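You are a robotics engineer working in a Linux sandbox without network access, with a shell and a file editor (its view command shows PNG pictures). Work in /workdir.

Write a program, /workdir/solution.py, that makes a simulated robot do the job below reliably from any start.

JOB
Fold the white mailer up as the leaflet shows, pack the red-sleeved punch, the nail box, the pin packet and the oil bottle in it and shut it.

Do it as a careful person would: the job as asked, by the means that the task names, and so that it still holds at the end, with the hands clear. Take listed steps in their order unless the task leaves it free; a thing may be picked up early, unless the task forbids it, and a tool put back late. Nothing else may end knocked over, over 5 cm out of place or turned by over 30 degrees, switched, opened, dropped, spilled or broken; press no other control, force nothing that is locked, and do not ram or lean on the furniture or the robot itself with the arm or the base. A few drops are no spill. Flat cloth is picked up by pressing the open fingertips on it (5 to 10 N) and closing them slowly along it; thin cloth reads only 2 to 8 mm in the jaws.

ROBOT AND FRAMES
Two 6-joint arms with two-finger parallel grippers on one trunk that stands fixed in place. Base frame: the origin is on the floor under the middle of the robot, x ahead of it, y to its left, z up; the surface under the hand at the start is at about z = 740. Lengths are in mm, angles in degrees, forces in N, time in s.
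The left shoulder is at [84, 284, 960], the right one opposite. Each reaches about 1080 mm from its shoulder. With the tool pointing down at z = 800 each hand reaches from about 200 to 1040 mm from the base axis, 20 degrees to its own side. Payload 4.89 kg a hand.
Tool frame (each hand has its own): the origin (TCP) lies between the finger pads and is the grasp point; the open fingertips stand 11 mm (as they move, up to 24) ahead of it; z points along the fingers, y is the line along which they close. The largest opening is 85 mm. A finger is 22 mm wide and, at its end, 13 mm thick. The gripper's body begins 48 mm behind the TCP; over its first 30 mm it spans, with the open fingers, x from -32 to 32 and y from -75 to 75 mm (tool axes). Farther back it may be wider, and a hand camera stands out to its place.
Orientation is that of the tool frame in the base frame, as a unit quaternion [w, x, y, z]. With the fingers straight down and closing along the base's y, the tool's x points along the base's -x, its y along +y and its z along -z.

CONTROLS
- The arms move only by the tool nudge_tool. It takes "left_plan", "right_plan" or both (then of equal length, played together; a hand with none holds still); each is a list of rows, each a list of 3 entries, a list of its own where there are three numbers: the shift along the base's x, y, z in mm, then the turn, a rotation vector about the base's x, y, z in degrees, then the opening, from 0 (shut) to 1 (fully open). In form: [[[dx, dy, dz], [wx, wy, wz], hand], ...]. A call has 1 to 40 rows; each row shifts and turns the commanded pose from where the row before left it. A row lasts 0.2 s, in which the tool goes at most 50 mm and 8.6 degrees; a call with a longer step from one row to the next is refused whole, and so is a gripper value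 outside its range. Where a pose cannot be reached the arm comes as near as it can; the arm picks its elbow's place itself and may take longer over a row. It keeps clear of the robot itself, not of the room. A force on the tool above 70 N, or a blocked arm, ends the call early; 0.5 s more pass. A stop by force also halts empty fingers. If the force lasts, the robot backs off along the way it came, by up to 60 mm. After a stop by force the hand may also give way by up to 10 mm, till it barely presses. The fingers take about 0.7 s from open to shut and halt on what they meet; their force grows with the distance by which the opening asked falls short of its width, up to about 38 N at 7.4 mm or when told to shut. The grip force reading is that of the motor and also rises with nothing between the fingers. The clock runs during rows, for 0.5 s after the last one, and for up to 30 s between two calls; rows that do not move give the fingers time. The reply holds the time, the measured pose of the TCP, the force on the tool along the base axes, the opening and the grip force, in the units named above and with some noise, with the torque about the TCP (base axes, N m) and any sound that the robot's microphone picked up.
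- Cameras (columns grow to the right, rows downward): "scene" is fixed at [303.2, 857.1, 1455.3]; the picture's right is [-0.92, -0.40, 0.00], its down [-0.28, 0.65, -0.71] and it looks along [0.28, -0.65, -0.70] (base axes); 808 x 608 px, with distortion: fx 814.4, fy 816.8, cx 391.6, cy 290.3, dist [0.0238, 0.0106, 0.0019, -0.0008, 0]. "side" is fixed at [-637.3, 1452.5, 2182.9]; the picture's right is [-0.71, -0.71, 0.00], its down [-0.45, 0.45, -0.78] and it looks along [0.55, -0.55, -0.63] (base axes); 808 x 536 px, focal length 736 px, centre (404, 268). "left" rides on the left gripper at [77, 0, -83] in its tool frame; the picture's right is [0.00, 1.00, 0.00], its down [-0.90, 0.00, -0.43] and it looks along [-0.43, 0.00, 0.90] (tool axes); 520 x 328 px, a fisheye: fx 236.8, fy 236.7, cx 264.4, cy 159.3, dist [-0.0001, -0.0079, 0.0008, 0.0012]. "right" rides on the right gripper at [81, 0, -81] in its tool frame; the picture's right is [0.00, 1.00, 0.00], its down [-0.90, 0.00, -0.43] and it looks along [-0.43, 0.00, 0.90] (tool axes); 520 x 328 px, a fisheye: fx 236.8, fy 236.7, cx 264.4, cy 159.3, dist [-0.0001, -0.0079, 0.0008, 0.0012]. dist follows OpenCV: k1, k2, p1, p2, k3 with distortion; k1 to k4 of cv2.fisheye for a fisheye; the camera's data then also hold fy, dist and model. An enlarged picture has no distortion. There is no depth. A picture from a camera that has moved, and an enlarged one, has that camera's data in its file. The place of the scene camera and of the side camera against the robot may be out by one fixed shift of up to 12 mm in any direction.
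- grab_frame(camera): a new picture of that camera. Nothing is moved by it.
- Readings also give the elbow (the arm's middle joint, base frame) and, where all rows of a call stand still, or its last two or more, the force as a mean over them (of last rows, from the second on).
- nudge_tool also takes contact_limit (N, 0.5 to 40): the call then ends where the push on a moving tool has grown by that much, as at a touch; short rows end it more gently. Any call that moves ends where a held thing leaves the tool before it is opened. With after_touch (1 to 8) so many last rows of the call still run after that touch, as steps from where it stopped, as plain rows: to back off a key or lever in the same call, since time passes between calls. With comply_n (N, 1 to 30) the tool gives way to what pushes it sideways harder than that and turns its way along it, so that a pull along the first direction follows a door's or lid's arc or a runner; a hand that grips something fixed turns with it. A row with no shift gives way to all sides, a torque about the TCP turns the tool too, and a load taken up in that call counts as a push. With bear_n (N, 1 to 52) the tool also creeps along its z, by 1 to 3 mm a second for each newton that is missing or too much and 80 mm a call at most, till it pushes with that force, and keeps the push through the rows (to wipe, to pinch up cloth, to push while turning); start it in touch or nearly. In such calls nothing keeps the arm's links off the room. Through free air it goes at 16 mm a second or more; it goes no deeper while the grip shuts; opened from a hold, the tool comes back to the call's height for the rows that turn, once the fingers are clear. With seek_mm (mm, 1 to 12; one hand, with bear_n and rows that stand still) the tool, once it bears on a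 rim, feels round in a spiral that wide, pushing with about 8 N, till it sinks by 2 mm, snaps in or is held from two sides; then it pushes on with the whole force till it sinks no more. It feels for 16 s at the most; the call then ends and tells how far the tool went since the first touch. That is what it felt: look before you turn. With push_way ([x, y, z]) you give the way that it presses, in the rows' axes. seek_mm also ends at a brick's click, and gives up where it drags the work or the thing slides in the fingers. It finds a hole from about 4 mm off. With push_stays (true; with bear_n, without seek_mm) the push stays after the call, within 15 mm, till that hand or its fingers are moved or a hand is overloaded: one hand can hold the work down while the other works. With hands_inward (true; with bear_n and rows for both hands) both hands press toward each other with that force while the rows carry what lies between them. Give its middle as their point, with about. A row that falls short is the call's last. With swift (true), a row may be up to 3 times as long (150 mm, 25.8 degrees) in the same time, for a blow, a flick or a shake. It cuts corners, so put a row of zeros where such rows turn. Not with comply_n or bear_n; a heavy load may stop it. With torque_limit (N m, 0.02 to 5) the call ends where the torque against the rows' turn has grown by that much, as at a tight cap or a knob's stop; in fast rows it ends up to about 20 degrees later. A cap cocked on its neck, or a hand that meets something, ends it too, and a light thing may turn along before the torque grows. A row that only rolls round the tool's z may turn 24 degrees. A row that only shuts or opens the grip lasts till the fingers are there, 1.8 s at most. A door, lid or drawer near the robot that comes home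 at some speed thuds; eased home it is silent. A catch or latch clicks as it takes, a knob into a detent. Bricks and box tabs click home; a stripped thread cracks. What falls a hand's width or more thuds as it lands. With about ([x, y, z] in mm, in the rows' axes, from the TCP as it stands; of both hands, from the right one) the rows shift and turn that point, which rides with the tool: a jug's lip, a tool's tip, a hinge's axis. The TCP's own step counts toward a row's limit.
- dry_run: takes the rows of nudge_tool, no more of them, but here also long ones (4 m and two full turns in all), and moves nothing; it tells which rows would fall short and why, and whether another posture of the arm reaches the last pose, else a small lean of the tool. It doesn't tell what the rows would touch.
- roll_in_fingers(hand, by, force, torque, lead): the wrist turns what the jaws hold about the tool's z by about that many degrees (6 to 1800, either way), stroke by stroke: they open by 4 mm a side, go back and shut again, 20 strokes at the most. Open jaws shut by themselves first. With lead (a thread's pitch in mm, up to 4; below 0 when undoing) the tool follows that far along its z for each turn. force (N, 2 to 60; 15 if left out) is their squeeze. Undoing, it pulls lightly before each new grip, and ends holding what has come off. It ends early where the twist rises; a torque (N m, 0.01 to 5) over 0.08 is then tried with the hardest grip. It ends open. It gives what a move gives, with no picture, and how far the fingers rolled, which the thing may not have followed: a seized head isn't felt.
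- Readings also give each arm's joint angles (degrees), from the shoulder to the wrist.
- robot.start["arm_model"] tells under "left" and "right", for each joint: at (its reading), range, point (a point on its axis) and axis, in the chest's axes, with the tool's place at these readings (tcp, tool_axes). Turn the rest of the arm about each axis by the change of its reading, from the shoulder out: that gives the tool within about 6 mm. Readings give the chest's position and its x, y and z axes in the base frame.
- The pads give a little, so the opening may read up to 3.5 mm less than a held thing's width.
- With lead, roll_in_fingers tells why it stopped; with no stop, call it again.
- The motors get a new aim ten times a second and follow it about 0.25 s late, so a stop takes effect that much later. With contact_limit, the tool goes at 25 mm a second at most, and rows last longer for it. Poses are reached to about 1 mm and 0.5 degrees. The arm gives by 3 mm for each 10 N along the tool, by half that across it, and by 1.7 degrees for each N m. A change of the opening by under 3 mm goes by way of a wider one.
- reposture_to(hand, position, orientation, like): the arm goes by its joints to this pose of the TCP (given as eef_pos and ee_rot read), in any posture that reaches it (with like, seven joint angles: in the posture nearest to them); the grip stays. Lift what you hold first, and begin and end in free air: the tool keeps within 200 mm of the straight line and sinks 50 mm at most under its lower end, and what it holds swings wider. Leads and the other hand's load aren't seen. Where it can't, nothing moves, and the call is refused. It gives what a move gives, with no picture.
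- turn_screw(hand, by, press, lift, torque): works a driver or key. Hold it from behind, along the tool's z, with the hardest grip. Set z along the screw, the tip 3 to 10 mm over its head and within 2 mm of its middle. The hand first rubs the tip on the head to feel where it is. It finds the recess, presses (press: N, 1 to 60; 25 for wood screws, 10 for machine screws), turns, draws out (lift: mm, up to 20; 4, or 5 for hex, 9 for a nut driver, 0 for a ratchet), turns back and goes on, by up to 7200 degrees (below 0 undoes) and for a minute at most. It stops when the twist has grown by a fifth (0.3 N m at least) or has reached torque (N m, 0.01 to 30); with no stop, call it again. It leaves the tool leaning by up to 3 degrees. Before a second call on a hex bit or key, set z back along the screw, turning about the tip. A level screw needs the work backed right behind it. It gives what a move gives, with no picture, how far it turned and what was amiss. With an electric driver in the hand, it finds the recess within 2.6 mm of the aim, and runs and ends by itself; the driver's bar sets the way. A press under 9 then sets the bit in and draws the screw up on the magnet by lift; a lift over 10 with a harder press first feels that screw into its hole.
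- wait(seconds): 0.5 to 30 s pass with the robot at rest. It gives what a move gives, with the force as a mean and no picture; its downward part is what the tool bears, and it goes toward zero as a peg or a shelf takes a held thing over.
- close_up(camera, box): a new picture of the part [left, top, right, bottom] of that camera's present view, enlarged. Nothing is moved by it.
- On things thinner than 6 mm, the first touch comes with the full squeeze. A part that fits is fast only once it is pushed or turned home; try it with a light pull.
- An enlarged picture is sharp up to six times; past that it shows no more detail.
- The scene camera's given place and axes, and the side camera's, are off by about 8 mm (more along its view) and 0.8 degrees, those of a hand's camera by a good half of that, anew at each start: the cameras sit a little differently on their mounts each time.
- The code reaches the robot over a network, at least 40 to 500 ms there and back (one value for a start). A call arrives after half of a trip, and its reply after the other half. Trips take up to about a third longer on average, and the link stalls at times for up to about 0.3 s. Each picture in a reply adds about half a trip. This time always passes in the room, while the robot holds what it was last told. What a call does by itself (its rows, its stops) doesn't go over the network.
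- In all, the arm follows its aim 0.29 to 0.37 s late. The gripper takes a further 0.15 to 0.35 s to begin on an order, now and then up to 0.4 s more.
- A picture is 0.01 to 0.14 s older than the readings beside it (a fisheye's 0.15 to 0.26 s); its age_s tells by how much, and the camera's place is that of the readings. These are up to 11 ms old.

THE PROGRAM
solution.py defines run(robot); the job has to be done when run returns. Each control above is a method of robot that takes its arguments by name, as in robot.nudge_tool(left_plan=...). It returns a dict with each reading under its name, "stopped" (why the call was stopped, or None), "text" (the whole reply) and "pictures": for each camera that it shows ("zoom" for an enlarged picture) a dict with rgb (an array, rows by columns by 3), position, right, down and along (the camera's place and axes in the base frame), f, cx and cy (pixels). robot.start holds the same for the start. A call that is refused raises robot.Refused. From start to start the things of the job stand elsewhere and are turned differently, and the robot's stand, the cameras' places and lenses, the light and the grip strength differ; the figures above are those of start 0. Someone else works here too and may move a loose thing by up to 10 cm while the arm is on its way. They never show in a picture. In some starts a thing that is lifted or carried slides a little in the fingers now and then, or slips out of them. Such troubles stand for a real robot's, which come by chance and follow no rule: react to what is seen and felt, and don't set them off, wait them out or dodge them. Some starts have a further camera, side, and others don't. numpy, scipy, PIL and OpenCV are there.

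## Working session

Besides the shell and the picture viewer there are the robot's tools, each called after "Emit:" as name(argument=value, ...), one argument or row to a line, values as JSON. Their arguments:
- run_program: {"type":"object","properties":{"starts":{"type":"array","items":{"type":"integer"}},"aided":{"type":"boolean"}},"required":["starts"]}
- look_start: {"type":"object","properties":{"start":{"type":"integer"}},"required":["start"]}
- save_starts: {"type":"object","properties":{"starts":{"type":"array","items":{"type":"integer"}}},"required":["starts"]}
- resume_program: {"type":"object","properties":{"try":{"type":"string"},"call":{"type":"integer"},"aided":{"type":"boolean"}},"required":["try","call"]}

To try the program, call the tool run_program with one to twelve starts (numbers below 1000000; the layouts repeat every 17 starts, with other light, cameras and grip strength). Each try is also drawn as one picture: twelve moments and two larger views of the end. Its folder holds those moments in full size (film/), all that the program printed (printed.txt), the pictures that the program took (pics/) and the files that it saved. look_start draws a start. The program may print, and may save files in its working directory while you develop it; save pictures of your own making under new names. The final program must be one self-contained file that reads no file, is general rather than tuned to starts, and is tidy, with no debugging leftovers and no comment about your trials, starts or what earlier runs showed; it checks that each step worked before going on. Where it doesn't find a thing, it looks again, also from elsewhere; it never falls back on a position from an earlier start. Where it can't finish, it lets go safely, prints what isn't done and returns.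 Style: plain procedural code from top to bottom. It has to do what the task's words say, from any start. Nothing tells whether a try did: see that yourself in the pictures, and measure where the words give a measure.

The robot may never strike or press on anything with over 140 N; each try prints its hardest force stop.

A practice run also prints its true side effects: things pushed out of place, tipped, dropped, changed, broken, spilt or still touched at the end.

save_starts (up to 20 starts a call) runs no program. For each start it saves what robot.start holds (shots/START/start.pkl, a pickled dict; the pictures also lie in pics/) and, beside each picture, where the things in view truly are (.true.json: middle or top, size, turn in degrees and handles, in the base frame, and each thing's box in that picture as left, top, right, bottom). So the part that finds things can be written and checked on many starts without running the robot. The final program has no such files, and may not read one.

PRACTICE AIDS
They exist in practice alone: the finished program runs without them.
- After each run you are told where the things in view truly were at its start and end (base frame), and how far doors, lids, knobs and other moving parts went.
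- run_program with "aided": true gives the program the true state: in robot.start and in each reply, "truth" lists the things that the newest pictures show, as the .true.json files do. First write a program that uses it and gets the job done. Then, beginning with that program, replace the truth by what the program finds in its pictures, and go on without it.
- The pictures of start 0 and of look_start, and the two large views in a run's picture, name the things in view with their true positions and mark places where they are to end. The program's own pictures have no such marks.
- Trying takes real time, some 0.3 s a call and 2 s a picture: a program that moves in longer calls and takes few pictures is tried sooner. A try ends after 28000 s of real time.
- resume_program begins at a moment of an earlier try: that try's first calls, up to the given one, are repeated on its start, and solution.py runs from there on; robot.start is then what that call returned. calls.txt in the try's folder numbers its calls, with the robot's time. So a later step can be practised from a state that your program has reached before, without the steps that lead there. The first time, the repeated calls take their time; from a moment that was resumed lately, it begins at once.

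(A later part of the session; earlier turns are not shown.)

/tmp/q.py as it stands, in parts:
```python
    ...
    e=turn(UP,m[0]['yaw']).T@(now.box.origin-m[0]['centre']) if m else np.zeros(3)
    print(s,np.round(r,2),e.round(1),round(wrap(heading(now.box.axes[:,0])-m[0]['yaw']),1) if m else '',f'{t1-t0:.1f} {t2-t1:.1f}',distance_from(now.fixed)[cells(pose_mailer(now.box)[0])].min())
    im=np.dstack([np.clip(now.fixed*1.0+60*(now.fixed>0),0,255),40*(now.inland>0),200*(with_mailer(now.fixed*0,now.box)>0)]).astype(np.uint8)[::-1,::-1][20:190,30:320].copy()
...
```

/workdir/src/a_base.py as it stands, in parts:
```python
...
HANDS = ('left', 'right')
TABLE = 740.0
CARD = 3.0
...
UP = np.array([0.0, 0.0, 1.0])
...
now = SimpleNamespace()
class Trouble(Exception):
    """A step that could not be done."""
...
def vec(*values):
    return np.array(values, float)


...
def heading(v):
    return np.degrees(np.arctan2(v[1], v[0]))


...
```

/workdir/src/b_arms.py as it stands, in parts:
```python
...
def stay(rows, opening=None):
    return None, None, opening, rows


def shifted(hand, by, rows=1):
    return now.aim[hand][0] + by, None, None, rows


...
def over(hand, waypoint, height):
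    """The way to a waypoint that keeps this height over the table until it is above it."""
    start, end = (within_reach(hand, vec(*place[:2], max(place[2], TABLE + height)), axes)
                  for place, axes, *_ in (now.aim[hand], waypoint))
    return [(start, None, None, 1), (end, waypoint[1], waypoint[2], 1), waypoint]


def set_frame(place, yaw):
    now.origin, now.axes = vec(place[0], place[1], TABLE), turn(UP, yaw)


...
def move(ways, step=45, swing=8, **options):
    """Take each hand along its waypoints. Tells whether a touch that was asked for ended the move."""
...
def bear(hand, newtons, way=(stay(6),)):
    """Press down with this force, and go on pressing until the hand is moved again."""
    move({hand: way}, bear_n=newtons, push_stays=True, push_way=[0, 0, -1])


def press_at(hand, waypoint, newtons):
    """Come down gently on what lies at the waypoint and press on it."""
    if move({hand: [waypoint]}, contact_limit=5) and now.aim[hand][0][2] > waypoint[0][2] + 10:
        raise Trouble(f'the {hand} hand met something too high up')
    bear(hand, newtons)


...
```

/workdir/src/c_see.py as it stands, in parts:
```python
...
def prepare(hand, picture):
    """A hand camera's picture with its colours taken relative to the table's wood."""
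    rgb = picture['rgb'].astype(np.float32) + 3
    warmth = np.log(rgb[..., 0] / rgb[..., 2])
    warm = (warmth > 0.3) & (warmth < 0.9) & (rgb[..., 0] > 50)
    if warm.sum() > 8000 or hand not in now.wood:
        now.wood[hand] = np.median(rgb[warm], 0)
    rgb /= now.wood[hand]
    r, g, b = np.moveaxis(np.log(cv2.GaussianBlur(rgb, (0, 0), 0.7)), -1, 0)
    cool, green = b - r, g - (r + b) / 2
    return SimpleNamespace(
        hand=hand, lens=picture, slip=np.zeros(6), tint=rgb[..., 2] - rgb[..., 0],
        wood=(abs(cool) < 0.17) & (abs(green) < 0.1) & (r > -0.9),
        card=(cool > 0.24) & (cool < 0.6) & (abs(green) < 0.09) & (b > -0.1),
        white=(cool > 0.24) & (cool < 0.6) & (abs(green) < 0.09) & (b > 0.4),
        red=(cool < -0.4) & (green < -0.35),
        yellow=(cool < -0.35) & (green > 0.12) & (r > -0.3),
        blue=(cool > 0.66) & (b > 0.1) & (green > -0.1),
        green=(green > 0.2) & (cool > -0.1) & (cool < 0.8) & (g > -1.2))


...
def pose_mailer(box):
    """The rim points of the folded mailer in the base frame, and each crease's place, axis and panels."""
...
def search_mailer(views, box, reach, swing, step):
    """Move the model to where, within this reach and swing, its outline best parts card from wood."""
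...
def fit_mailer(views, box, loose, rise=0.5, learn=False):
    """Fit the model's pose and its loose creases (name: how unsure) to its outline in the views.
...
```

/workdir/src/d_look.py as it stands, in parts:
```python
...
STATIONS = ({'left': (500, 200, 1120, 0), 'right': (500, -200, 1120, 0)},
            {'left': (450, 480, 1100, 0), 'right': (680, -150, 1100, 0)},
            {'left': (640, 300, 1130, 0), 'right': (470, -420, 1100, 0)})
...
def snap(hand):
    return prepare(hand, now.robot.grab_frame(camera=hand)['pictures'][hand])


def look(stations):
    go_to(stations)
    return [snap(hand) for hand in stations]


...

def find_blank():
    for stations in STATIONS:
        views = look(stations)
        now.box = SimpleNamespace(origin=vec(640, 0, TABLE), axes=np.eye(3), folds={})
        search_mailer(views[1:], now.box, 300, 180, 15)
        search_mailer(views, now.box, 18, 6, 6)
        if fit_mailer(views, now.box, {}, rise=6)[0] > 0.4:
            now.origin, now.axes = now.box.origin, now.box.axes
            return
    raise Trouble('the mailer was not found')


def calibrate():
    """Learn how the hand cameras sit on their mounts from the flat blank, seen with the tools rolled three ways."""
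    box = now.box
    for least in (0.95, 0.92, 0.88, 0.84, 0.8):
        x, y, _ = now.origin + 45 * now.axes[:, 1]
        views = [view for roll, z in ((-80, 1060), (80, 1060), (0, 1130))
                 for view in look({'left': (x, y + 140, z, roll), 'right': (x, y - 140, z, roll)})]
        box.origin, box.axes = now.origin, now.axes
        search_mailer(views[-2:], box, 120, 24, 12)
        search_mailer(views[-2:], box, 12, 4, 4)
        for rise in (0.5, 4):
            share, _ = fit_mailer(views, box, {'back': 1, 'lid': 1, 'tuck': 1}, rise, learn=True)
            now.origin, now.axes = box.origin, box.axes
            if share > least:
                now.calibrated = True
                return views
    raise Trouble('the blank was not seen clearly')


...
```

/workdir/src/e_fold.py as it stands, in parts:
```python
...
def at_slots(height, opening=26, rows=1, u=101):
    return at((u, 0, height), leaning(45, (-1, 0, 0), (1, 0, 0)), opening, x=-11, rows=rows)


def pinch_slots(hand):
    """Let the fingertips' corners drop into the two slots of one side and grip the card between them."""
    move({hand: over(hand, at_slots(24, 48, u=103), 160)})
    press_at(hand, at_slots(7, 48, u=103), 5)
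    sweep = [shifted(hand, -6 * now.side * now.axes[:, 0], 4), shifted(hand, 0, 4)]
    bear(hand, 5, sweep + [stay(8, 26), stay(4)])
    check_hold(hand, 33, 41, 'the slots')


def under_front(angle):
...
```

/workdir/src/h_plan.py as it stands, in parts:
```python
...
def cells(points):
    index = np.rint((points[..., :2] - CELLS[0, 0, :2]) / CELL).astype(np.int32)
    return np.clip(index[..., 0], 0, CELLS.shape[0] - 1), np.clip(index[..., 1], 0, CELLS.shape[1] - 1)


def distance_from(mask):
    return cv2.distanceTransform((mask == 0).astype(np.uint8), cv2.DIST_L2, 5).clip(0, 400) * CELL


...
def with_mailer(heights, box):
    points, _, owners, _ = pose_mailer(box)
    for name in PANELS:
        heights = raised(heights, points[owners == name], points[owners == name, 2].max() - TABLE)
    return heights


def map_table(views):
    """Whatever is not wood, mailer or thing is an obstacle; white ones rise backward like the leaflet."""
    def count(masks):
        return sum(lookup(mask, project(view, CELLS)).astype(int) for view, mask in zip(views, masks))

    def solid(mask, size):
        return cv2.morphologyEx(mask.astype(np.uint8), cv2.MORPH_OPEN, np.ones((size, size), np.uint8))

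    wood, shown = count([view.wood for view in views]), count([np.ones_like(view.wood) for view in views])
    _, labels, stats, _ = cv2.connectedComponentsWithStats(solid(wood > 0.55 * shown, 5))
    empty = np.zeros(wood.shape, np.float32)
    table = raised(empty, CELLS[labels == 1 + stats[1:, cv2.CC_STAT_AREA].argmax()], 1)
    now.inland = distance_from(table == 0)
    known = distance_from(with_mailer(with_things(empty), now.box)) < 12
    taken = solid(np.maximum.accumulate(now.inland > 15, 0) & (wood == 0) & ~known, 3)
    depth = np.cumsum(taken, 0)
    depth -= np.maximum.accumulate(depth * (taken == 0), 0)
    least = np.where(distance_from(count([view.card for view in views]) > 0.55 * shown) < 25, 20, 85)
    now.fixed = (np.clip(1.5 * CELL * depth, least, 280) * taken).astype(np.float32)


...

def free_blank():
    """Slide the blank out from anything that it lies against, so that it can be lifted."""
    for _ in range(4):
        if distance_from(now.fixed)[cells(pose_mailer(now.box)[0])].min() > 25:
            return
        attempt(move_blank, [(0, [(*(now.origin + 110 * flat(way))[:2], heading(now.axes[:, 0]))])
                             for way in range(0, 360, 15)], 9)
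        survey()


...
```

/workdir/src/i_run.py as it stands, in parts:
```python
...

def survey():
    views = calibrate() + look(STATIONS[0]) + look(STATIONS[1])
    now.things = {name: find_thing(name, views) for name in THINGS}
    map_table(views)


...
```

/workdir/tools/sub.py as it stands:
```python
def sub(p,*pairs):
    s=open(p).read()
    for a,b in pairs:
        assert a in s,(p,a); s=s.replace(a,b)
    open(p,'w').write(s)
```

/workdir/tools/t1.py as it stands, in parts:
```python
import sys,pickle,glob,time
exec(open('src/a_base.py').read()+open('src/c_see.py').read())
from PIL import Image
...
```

View /workdir/v/s.png

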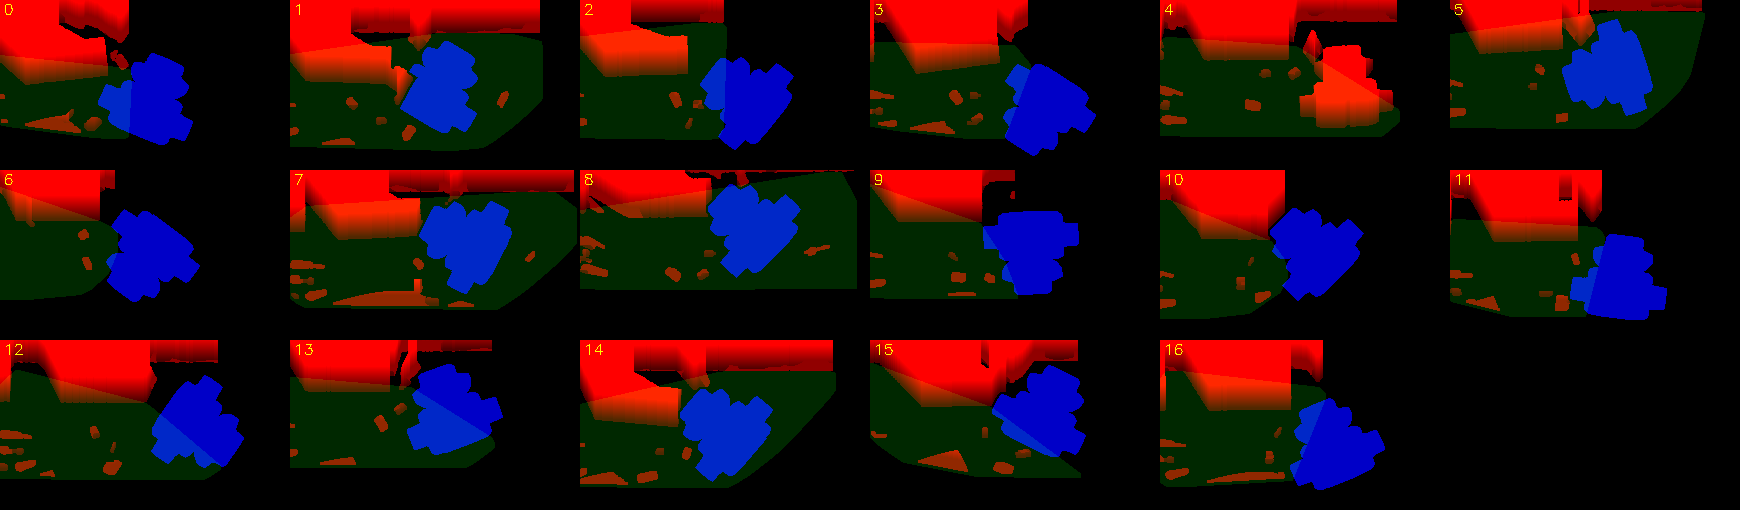

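```bash
cd /workdir; cat > /tmp/p.py <<'E'
import sys; sys.path.insert(0,'tools')
from sub import sub
sub('src/c_see.py',
("        wood=(abs(cool) < 0.17)", "        lit=np.maximum(r, b) > -0.7,\n        wood=(abs(cool) < 0.17)"))
s=open('src/d_look.py').read()
a=s.index("def find_blank"); b=s.index("def calibrate")
s=s[:a]+'''def find_blank(views=None):
    """Find the flat blank in these views, or else in new ones."""
    for stations in STATIONS[:1] + STATIONS:
        views = views or look(stations)
        now.box = SimpleNamespace(origin=vec(640, 0, TABLE), axes=np.eye(3), folds={})
        search_mailer(views[1:], now.box, 300, 180, 15)
        search_mailer(views, now.box, 18, 6, 6)
        if fit_mailer(views, now.box, {}, rise=6)[0] > 0.7:
            set_frame(now.box.origin, heading(now.box.axes[:, 0]))
            return views
        views = None
    raise Trouble('the mailer was not found')


def track_blank(hand):
    """Follow the blank in this hand's picture. Tells whether it has strayed from where it was."""
    box, views = SimpleNamespace(origin=now.origin, axes=now.axes, folds=dict(now.box.folds)), [snap(hand)]
    search_mailer(views, box, 30, 8, 5)
    share, unsure = fit_mailer(views, box, {}, rise=1)
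    if share < 0.6 or unsure > 5:
        return False
    set_frame(box.origin, heading(box.axes[:, 0]))
    return True


'''+s[b:]
open('src/d_look.py','w').write(s)
sub('src/e_fold.py',
("""    move({hand: over(hand, at_slots(24, 48, u=103), 160)})
    press_at(hand, at_slots(7, 48, u=103), 5)
    sweep = [shifted(hand, -6 * now.side * now.axes[:, 0], 4), shifted(hand, 0, 4)]
    bear(hand, 5, sweep + [stay(8, 26), stay(4)])
""","""    move({hand: over(hand, at_slots(24, 48, u=103), 160)})
    press_at(hand, at_slots(7, 48, u=103), 5)
    if not now.calibrated and track_blank(hand):
        move({hand: [shifted(hand, 10 * UP), at_slots(12, 48, u=105), at_slots(2, 48, 2, 105)]})
    outward = now.side * now.axes[:, 0]
    bear(hand, 5, [shifted(hand, -(6 if now.calibrated else 12) * outward, 4), shifted(hand, 0, 4), stay(8, 26), stay(4)])
"""))
sub('src/h_plan.py',
("points[owners == name, 2].max() - TABLE)","max(CARD, points[owners == name, 2].max() - TABLE))"),
("count([np.ones_like(view.wood) for view in views])","count([view.lit for view in views])"),
("""    _, labels, stats, _ = cv2.connectedComponentsWithStats(solid(wood > 0.55 * shown, 5))
    empty = np.zeros(wood.shape, np.float32)
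""","""    white, empty = count([view.card for view in views]) > 0.55 * shown, np.zeros(wood.shape, np.float32)
    _, labels, stats, _ = cv2.connectedComponentsWithStats(solid((wood > 0.55 * shown) | (with_mailer(empty, now.box) > 0), 5))
"""),
("""    least = np.where(distance_from(count([view.card for view in views]) > 0.55 * shown) < 25, 20, 85)
""","""    least = np.where(distance_from(white) < 25, 20, 85)
    now.from_leaflet = distance_from(solid(white & (taken > 0), 5))
"""),
("""def free_blank():
    \"\"\"Slide the blank out from anything that it lies against, so that it can be lifted.\"\"\"
    for _ in range(4):
        if distance_from(now.fixed)[cells(pose_mailer(now.box)[0])].min() > 25:
            return
""","""def free_blank(look_again):
    \"\"\"Slide the blank out if it lies against the leaflet. Wedged under it, the two drift over the table.\"\"\"
    for _ in range(4):
        if now.from_leaflet[cells(pose_mailer(now.box)[0])].min() > 25:
            return
"""),
("""range(0, 360, 15)], 9)
        survey()
""","""range(0, 360, 15)], 9)
        look_again()
"""))
sub('src/i_run.py',
("""def survey():""","""def glance(views=None):
    map_table(find_blank(views))


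def survey():"""),
("""        find_blank()
        survey()
        free_blank()
""","""        glance([prepare(hand, robot.start['pictures'][hand]) for hand in HANDS])
        free_blank(glance)
        survey()
        free_blank(survey)
"""))
E
python3 /tmp/p.py; sed -i 's/distance_from(now.fixed)\[cells/now.from_leaflet[cells/' /tmp/q.py; python3 /tmp/q.py
```

```text
0 [1.   2.45] [ 1.8 -3.9 -0.8] -0.1 1.9 0.0 45.0
1 [0.99 2.57] [-1.1  2.8 -8.9] -0.1 1.7 0.0 14.0
2 [0.99 2.55] [-1.9 -2.8  0.1] -0.3 1.7 0.0 85.93799
3 [1.   2.53] [-2.3  2.5 -1.9] 0.2 1.4 0.0 81.89149
4 [0.99 2.54] [-2.4  7.1 -6.1] 0.4 1.6 0.0 125.0
5 [1.   2.58] [-5.4 -2.   5.5] -0.0 1.7 0.0 58.937996
6 [1.02 2.46] [-3.5  4.   4.1] 0.1 1.8 0.0 72.90699
7 [0.99 2.51] [-3.3 -3.3  1.2] -0.2 1.8 0.0 14.0
8 [0.99 2.56] [-1.2 -2.7  0.4] -0.4 1.8 0.0 14.0
9 [1.   2.51] [2.  3.4 1.2] 0.1 1.5 0.0 32.9535
10 [1.   2.51] [ 0.5 -2.8  4.5] -0.3 1.3 0.0 14.0
11 [1.02 2.53] [0.6 4.5 3.1] 0.1 1.7 0.0 95.0
12 [1.01 2.63] [6.4 2.  1. ] 0.0 1.7 0.0 100.0
13 [1.   2.54] [ 2.   2.1 -1.5] 0.2 1.7 0.0 83.89149
14 [1.   2.64] [2.1 0.7 0. ] -0.3 1.7 0.0 14.0
15 [0.99 2.43] [ 1.5  4.1 -4.2] -0.2 1.5 0.1 14.0
16 [1.   2.49] [4.5 0.5 2.1] -0.5 1.5 0.0 60.95349
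```

View /workdir/v/s.png

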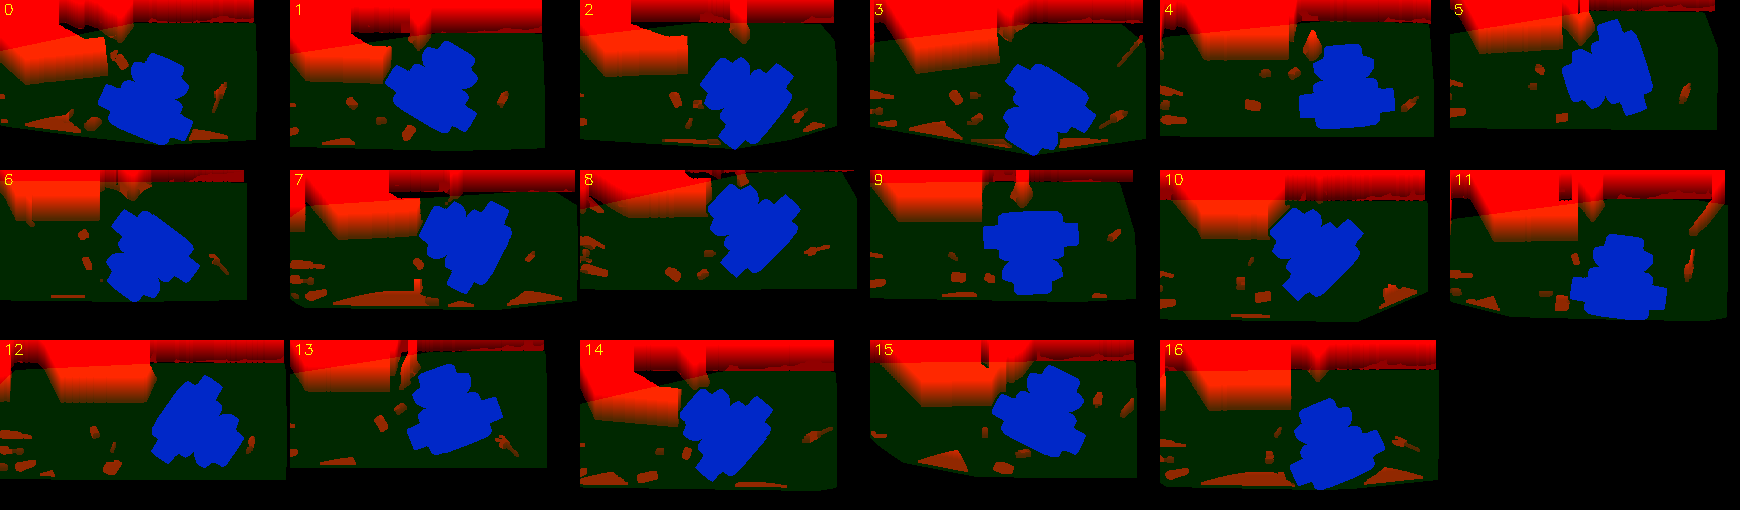

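```bash
cd /workdir && ls src tools && wc -l src/*.py
```

```text
src:
a_base.py
b_arms.py
c_see.py
d_look.py
dev.py
e_fold.py
f_pack.py
g_shut.py
h_plan.py
i_run.py

tools:
cam.py
env.py
ev.py
kin.py
mock.py
mock2.py
res.py
sheet.py
st.pkl
sub.py
t1.py
t2.py
t3.py
t4.py
t5.py
top.py
vt.py
   69 src/a_base.py
  245 src/b_arms.py
  316 src/c_see.py
   96 src/d_look.py
  140 src/dev.py
  262 src/e_fold.py
  117 src/f_pack.py
   96 src/g_shut.py
  230 src/h_plan.py
   92 src/i_run.py
 1663 total
```

```bash
cd /workdir && cat src/a_base.py src/b_arms.py
```

```text
"""Fold the white mailer, pack the four things in it and shut it.

Lengths are in mm and angles in degrees. The mailer's own frame has its origin on the table under
the middle of its floor, u along the front wall to the right, v toward the lid and z up.
"""
import re
from types import SimpleNamespace

import cv2
import numpy as np
from scipy.spatial.transform import Rotation

HANDS = ('left', 'right')
TABLE = 740.0
CARD = 3.0
FULL = 85.0
UP = np.array([0.0, 0.0, 1.0])
FEET = {'left': np.array([60.0, 420.0, 960.0]), 'right': np.array([60.0, -420.0, 960.0])}

now = SimpleNamespace()


class Trouble(Exception):
    """A step that could not be done."""


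# ---------------------------------------------------------------- geometry

def vec(*values):
    return np.array(values, float)


def unit(v):
    v = np.asarray(v, float)
    return v / np.linalg.norm(v, axis=-1, keepdims=True)


def sin(angle):
    return np.sin(np.radians(angle))


def cos(angle):
    return np.cos(np.radians(angle))


def wrap(angle):
    return (angle + 180) % 360 - 180


def heading(v):
    return np.degrees(np.arctan2(v[1], v[0]))


def flat(angle):
    return vec(cos(angle), sin(angle), 0)


def turn(axis, angle):
    return spin(unit(axis) * np.radians(angle))


def spin(rotvec):
    return Rotation.from_rotvec(rotvec).as_matrix()


def grid(*axes):
    return np.stack(np.meshgrid(*axes, indexing='ij'), -1).reshape(-1, len(axes)).astype(float)


# ---------------------------------------------------------------- tool poses
# A waypoint is (place, axes, opening, least number of rows); None keeps what was before.

def pointing(camera_way, z=(0, 0, -1)):
    """Tool axes with the fingers along z and the camera on the given side."""
    z = unit(z)
    x = unit(camera_way - z * (z @ camera_way))
    return np.stack([x, np.cross(z, x), z], 1)


def leaning(angle, toward, camera_way=None):
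    """Tool axes that lean from the upright toward one side."""
    toward = unit(toward)
    return pointing(toward if camera_way is None else camera_way, -toward * sin(angle) - UP * cos(angle))


def rolled(angle):
    """Upright tool axes; at zero the camera is on the robot's side."""
    return pointing(-flat(angle))


UPRIGHT = pointing((0, -1, 0))


def finger_reach(opening):
    """How far the fingertips stand ahead of the TCP."""
    return np.sqrt(57.2 ** 2 - (opening / 2 - 5.7) ** 2) - 32.8


def tip_at(point, axes, opening, rows=1):
    return point - axes[:, 2] * finger_reach(opening), axes, opening, rows


def at(point, axes, opening=0, x=0, y=0, rows=1):
    """The fingertips' point (x, y) at a point of the mailer's frame, mirrored to the side at work."""
    to_base = now.axes * (now.side, 1, 1)
    point = now.origin + to_base @ (point - x * axes[:, 0] - y * axes[:, 1])
    return tip_at(point, pointing(to_base @ axes[:, 0], to_base @ axes[:, 2]), opening, rows)


def stay(rows, opening=None):
    return None, None, opening, rows


def shifted(hand, by, rows=1):
    return now.aim[hand][0] + by, None, None, rows


def within_reach(hand, place, axes):
    """The place, drawn toward the arm's foot as far as the arm needs."""
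    places = place + np.outer(np.arange(0, 200, 10), unit((FEET[hand] - place) * (1, 1, 0)))
    strains = posture(hand, places, axes)[0]
    return places[np.argmax(strains < strains.min() + 1)] if np.linalg.norm(place - FEET[hand]) > 600 else place


def over(hand, waypoint, height):
    """The way to a waypoint that keeps this height over the table until it is above it."""
    start, end = (within_reach(hand, vec(*place[:2], max(place[2], TABLE + height)), axes)
                  for place, axes, *_ in (now.aim[hand], waypoint))
    return [(start, None, None, 1), (end, waypoint[1], waypoint[2], 1), waypoint]


def set_frame(place, yaw):
    now.origin, now.axes = vec(place[0], place[1], TABLE), turn(UP, yaw)


def work_on(side):
    """Choose the right (1) or left (-1) side. Returns the hand that holds and the hand that folds."""
    now.side = side
    return HANDS[::side]


# ---------------------------------------------------------------- arms

def posture(hand, place, axes):
    """How far past its easy range the arm is at these poses, its last joint's angle, and its wrist's parts."""
    side = 1 if hand == 'left' else -1
    z = axes[..., 2]
    wrist = place - 242 * z
    out = wrist - FEET[hand]
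    bearing = np.arctan2(out[..., 1], out[..., 0])
    bearing += side * np.arcsin(134 / np.maximum(np.hypot(out[..., 0], out[..., 1]), 134))
    normal = np.stack([-np.sin(bearing), np.cos(bearing), 0 * bearing], -1)
    link = unit(np.cross(z, normal) + 1e-9)
    span = np.linalg.norm(out - 100 * link + 134 * side * normal, axis=-1)
    roll = np.degrees(np.arctan2((np.cross(link, axes[..., 0]) * z).sum(-1), -(link * axes[..., 0]).sum(-1)))
    strain = np.maximum.reduce([span - 795, 225 - span, 3 * (abs(roll) - 160), 0 * span])
    return strain, roll, np.stack([wrist, wrist - 100 * link, wrist - 100 * link + 134 * side * normal], -2)


def measured(hand):
    w, x, y, z = now.reply[hand + '_ee_rot']
    return vec(*now.reply[hand + '_eef_pos']), Rotation.from_quat([x, y, z, w]).as_matrix()


def force(hand):
    return vec(*now.reply[hand + '_contact_force'])


def width(hand):
    return now.reply[hand + '_width']


def resync(hand, share=1.0):
    """Bring the kept aim in line with the measured pose, less what the arm gives under its load."""
    (place, axes), push, (aim_place, aim_axes, opening) = measured(hand), force(hand), now.aim[hand]
    if np.linalg.norm(push) > 2.5:
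        place = place - 0.15 * push - 0.15 * (push @ axes[:, 2]) * axes[:, 2]
    off = Rotation.from_matrix(axes @ aim_axes.T).as_rotvec()
    now.aim[hand] = aim_place + share * (place - aim_place), spin(share * off) @ aim_axes, opening


def lean_and_roll(axes):
    across = np.cross(-UP, axes[:, 2])
    lean = unit(across + 1e-12) * np.arctan2(np.linalg.norm(across), -axes[2, 2])
    return lean, heading(-spin(-lean) @ axes[:, 0])


def interpolate(hand, way, step, swing):
    """One pose for each row along the waypoints. The tool rolls the way that its last joint allows."""
    (place, axes, opening), poses = now.aim[hand], []
    for waypoint in way:
        goal, goal_axes, goal_opening = (old if new is None else new for old, new in zip((place, axes, opening), waypoint))
        (lean, roll), (goal_lean, goal_roll) = lean_and_roll(axes), lean_and_roll(goal_axes)
        joint = posture(hand, goal, goal_axes)[1] - posture(hand, place, axes)[1]
        roll_by = joint + wrap(goal_roll - roll - joint)
        count = int(max(waypoint[3], np.ceil(np.linalg.norm(goal - place) / step), np.ceil(abs(roll_by) / swing)))
        while True:
            parts = np.linspace(0, 1, count + 1)
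            turns = [spin(lean + (goal_lean - lean) * t) @ rolled(roll + roll_by * t) for t in parts]
            if Rotation.from_matrix([b @ a.T for a, b in zip(turns, turns[1:])]).magnitude().max() <= np.radians(swing):
                break
            count += 1
        poses += [(place + (goal - place) * t, r, opening + (goal_opening - opening) * t) for t, r in zip(parts[1:], turns[1:])]
        place, axes, opening = goal, goal_axes, goal_opening
    return poses


def rows_for(hand, poses):
    return [[(b[0] - a[0]).tolist(), Rotation.from_matrix(b[1] @ a[1].T).as_rotvec(degrees=True).tolist(),
             float(np.clip(b[2] / FULL, 0, 1))] for a, b in zip([now.aim[hand]] + poses, poses)]


def move(ways, step=45, swing=8, **options):
    """Take each hand along its waypoints. Tells whether a touch that was asked for ended the move."""
    plans = {hand: interpolate(hand, way, step, swing) for hand, way in ways.items()}
    if now.rehearsal is not None:
        for hand, plan in plans.items():
            now.rehearsal[hand] += plan
            now.aim[hand] = plan[-1]
        return False
    while any(plans.values()):
        count = min(40, max(map(len, plans.values())))
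        for hand, plan in plans.items():
            plan += [(plan or [now.aim[hand]])[-1]] * (count - len(plan))
        try:
            now.reply = now.robot.nudge_tool(**{hand + '_plan': rows_for(hand, plan[:count])
                                                for hand, plan in plans.items()}, **options)
        except now.robot.Refused as refusal:
            raise Trouble(f'a move was refused: {refusal}')
        text, stopped = now.reply['text'], now.reply['stopped'] or ''
        row = re.search(r'row (\d+)', stopped)
        count = int(np.clip(int(row.group(1)), 1, count)) if row else count
        now.clicks += text.count('click')
        for hand, plan in plans.items():
            now.aim[hand] = plan[count - 1]
            if stopped or 'bear_n' in options or 'out of reach' in text:
                resync(hand)
            elif np.linalg.norm(force(hand)) < 2.5:
                resync(hand, 0.3)
            plan[:count] = interpolate(hand, [plan[count - 1] + (1,)], step, swing) if stopped else []
        for hand, least in list(now.held.items()):
            if width(hand) < least:
                del now.held[hand]
                raise Trouble(f'the {hand} hand lost its hold')
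        if 'out of reach' in text:
            raise Trouble('a pose was out of reach')
        if 'as was asked' in stopped:
            return True
        if stopped and 'held thing' not in stopped:
            raise Trouble(stopped)
    return False


def feel_along(hand, way, limit=12):
    """Go slowly along a way that should be free."""
    if move({hand: way}, contact_limit=limit):
        raise Trouble(f'the {hand} hand met something in its way')


def bear(hand, newtons, way=(stay(6),)):
    """Press down with this force, and go on pressing until the hand is moved again."""
    move({hand: way}, bear_n=newtons, push_stays=True, push_way=[0, 0, -1])


def press_at(hand, waypoint, newtons):
    """Come down gently on what lies at the waypoint and press on it."""
    if move({hand: [waypoint]}, contact_limit=5) and now.aim[hand][0][2] > waypoint[0][2] + 10:
        raise Trouble(f'the {hand} hand met something too high up')
    bear(hand, newtons)


def check_hold(hand, least, most, what):
    """Make sure that the jaws have shut on a thing this wide, and watch the hold from now on."""
    if now.rehearsal is None:
        if not least <= width(hand) <= most:
            raise Trouble(f'the {hand} hand missed {what}')
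        now.held[hand] = least


def let_go(hand, opening, lift=110):
    now.held.pop(hand, None)
    move({hand: [shifted(hand, 3 * UP), stay(3, opening), shifted(hand, lift * UP, 3)]})


def park(hand):
    move({hand: over(hand, (vec(430, 500 if hand == 'left' else -500, 1060), rolled(0), FULL, 1), 320)})


def withdraw():
    """Put down what is held, open a little and draw both hands back the way that their fingers point."""
    for hand in HANDS:
        if now.aim[hand][0][2] > TABLE + 280 and hand not in now.held:
            continue
        try:
            if now.held.pop(hand, None) and force(hand)[2] < 3:
                move({hand: [shifted(hand, (TABLE + 5 - now.aim[hand][0][2]) * UP)]}, contact_limit=5)
            back = -50 * now.aim[hand][1][:, 2]
            move({hand: [shifted(hand, 2 * UP), stay(3, min(FULL, width(hand) + 10)), shifted(hand, back, 5),
                         shifted(hand, back + 60 * UP, 3)]})
        except Trouble as trouble:
            print(f'withdraw: {trouble}')


def attempt(step, *arguments):
    """Do a step and tell whether it ran to its end. If not, the hands are drawn clear."""
    try:
        step(*arguments)
        return True
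    except Trouble as trouble:
        print(f'{step.__name__}: {trouble}')
        withdraw()
        return False
```

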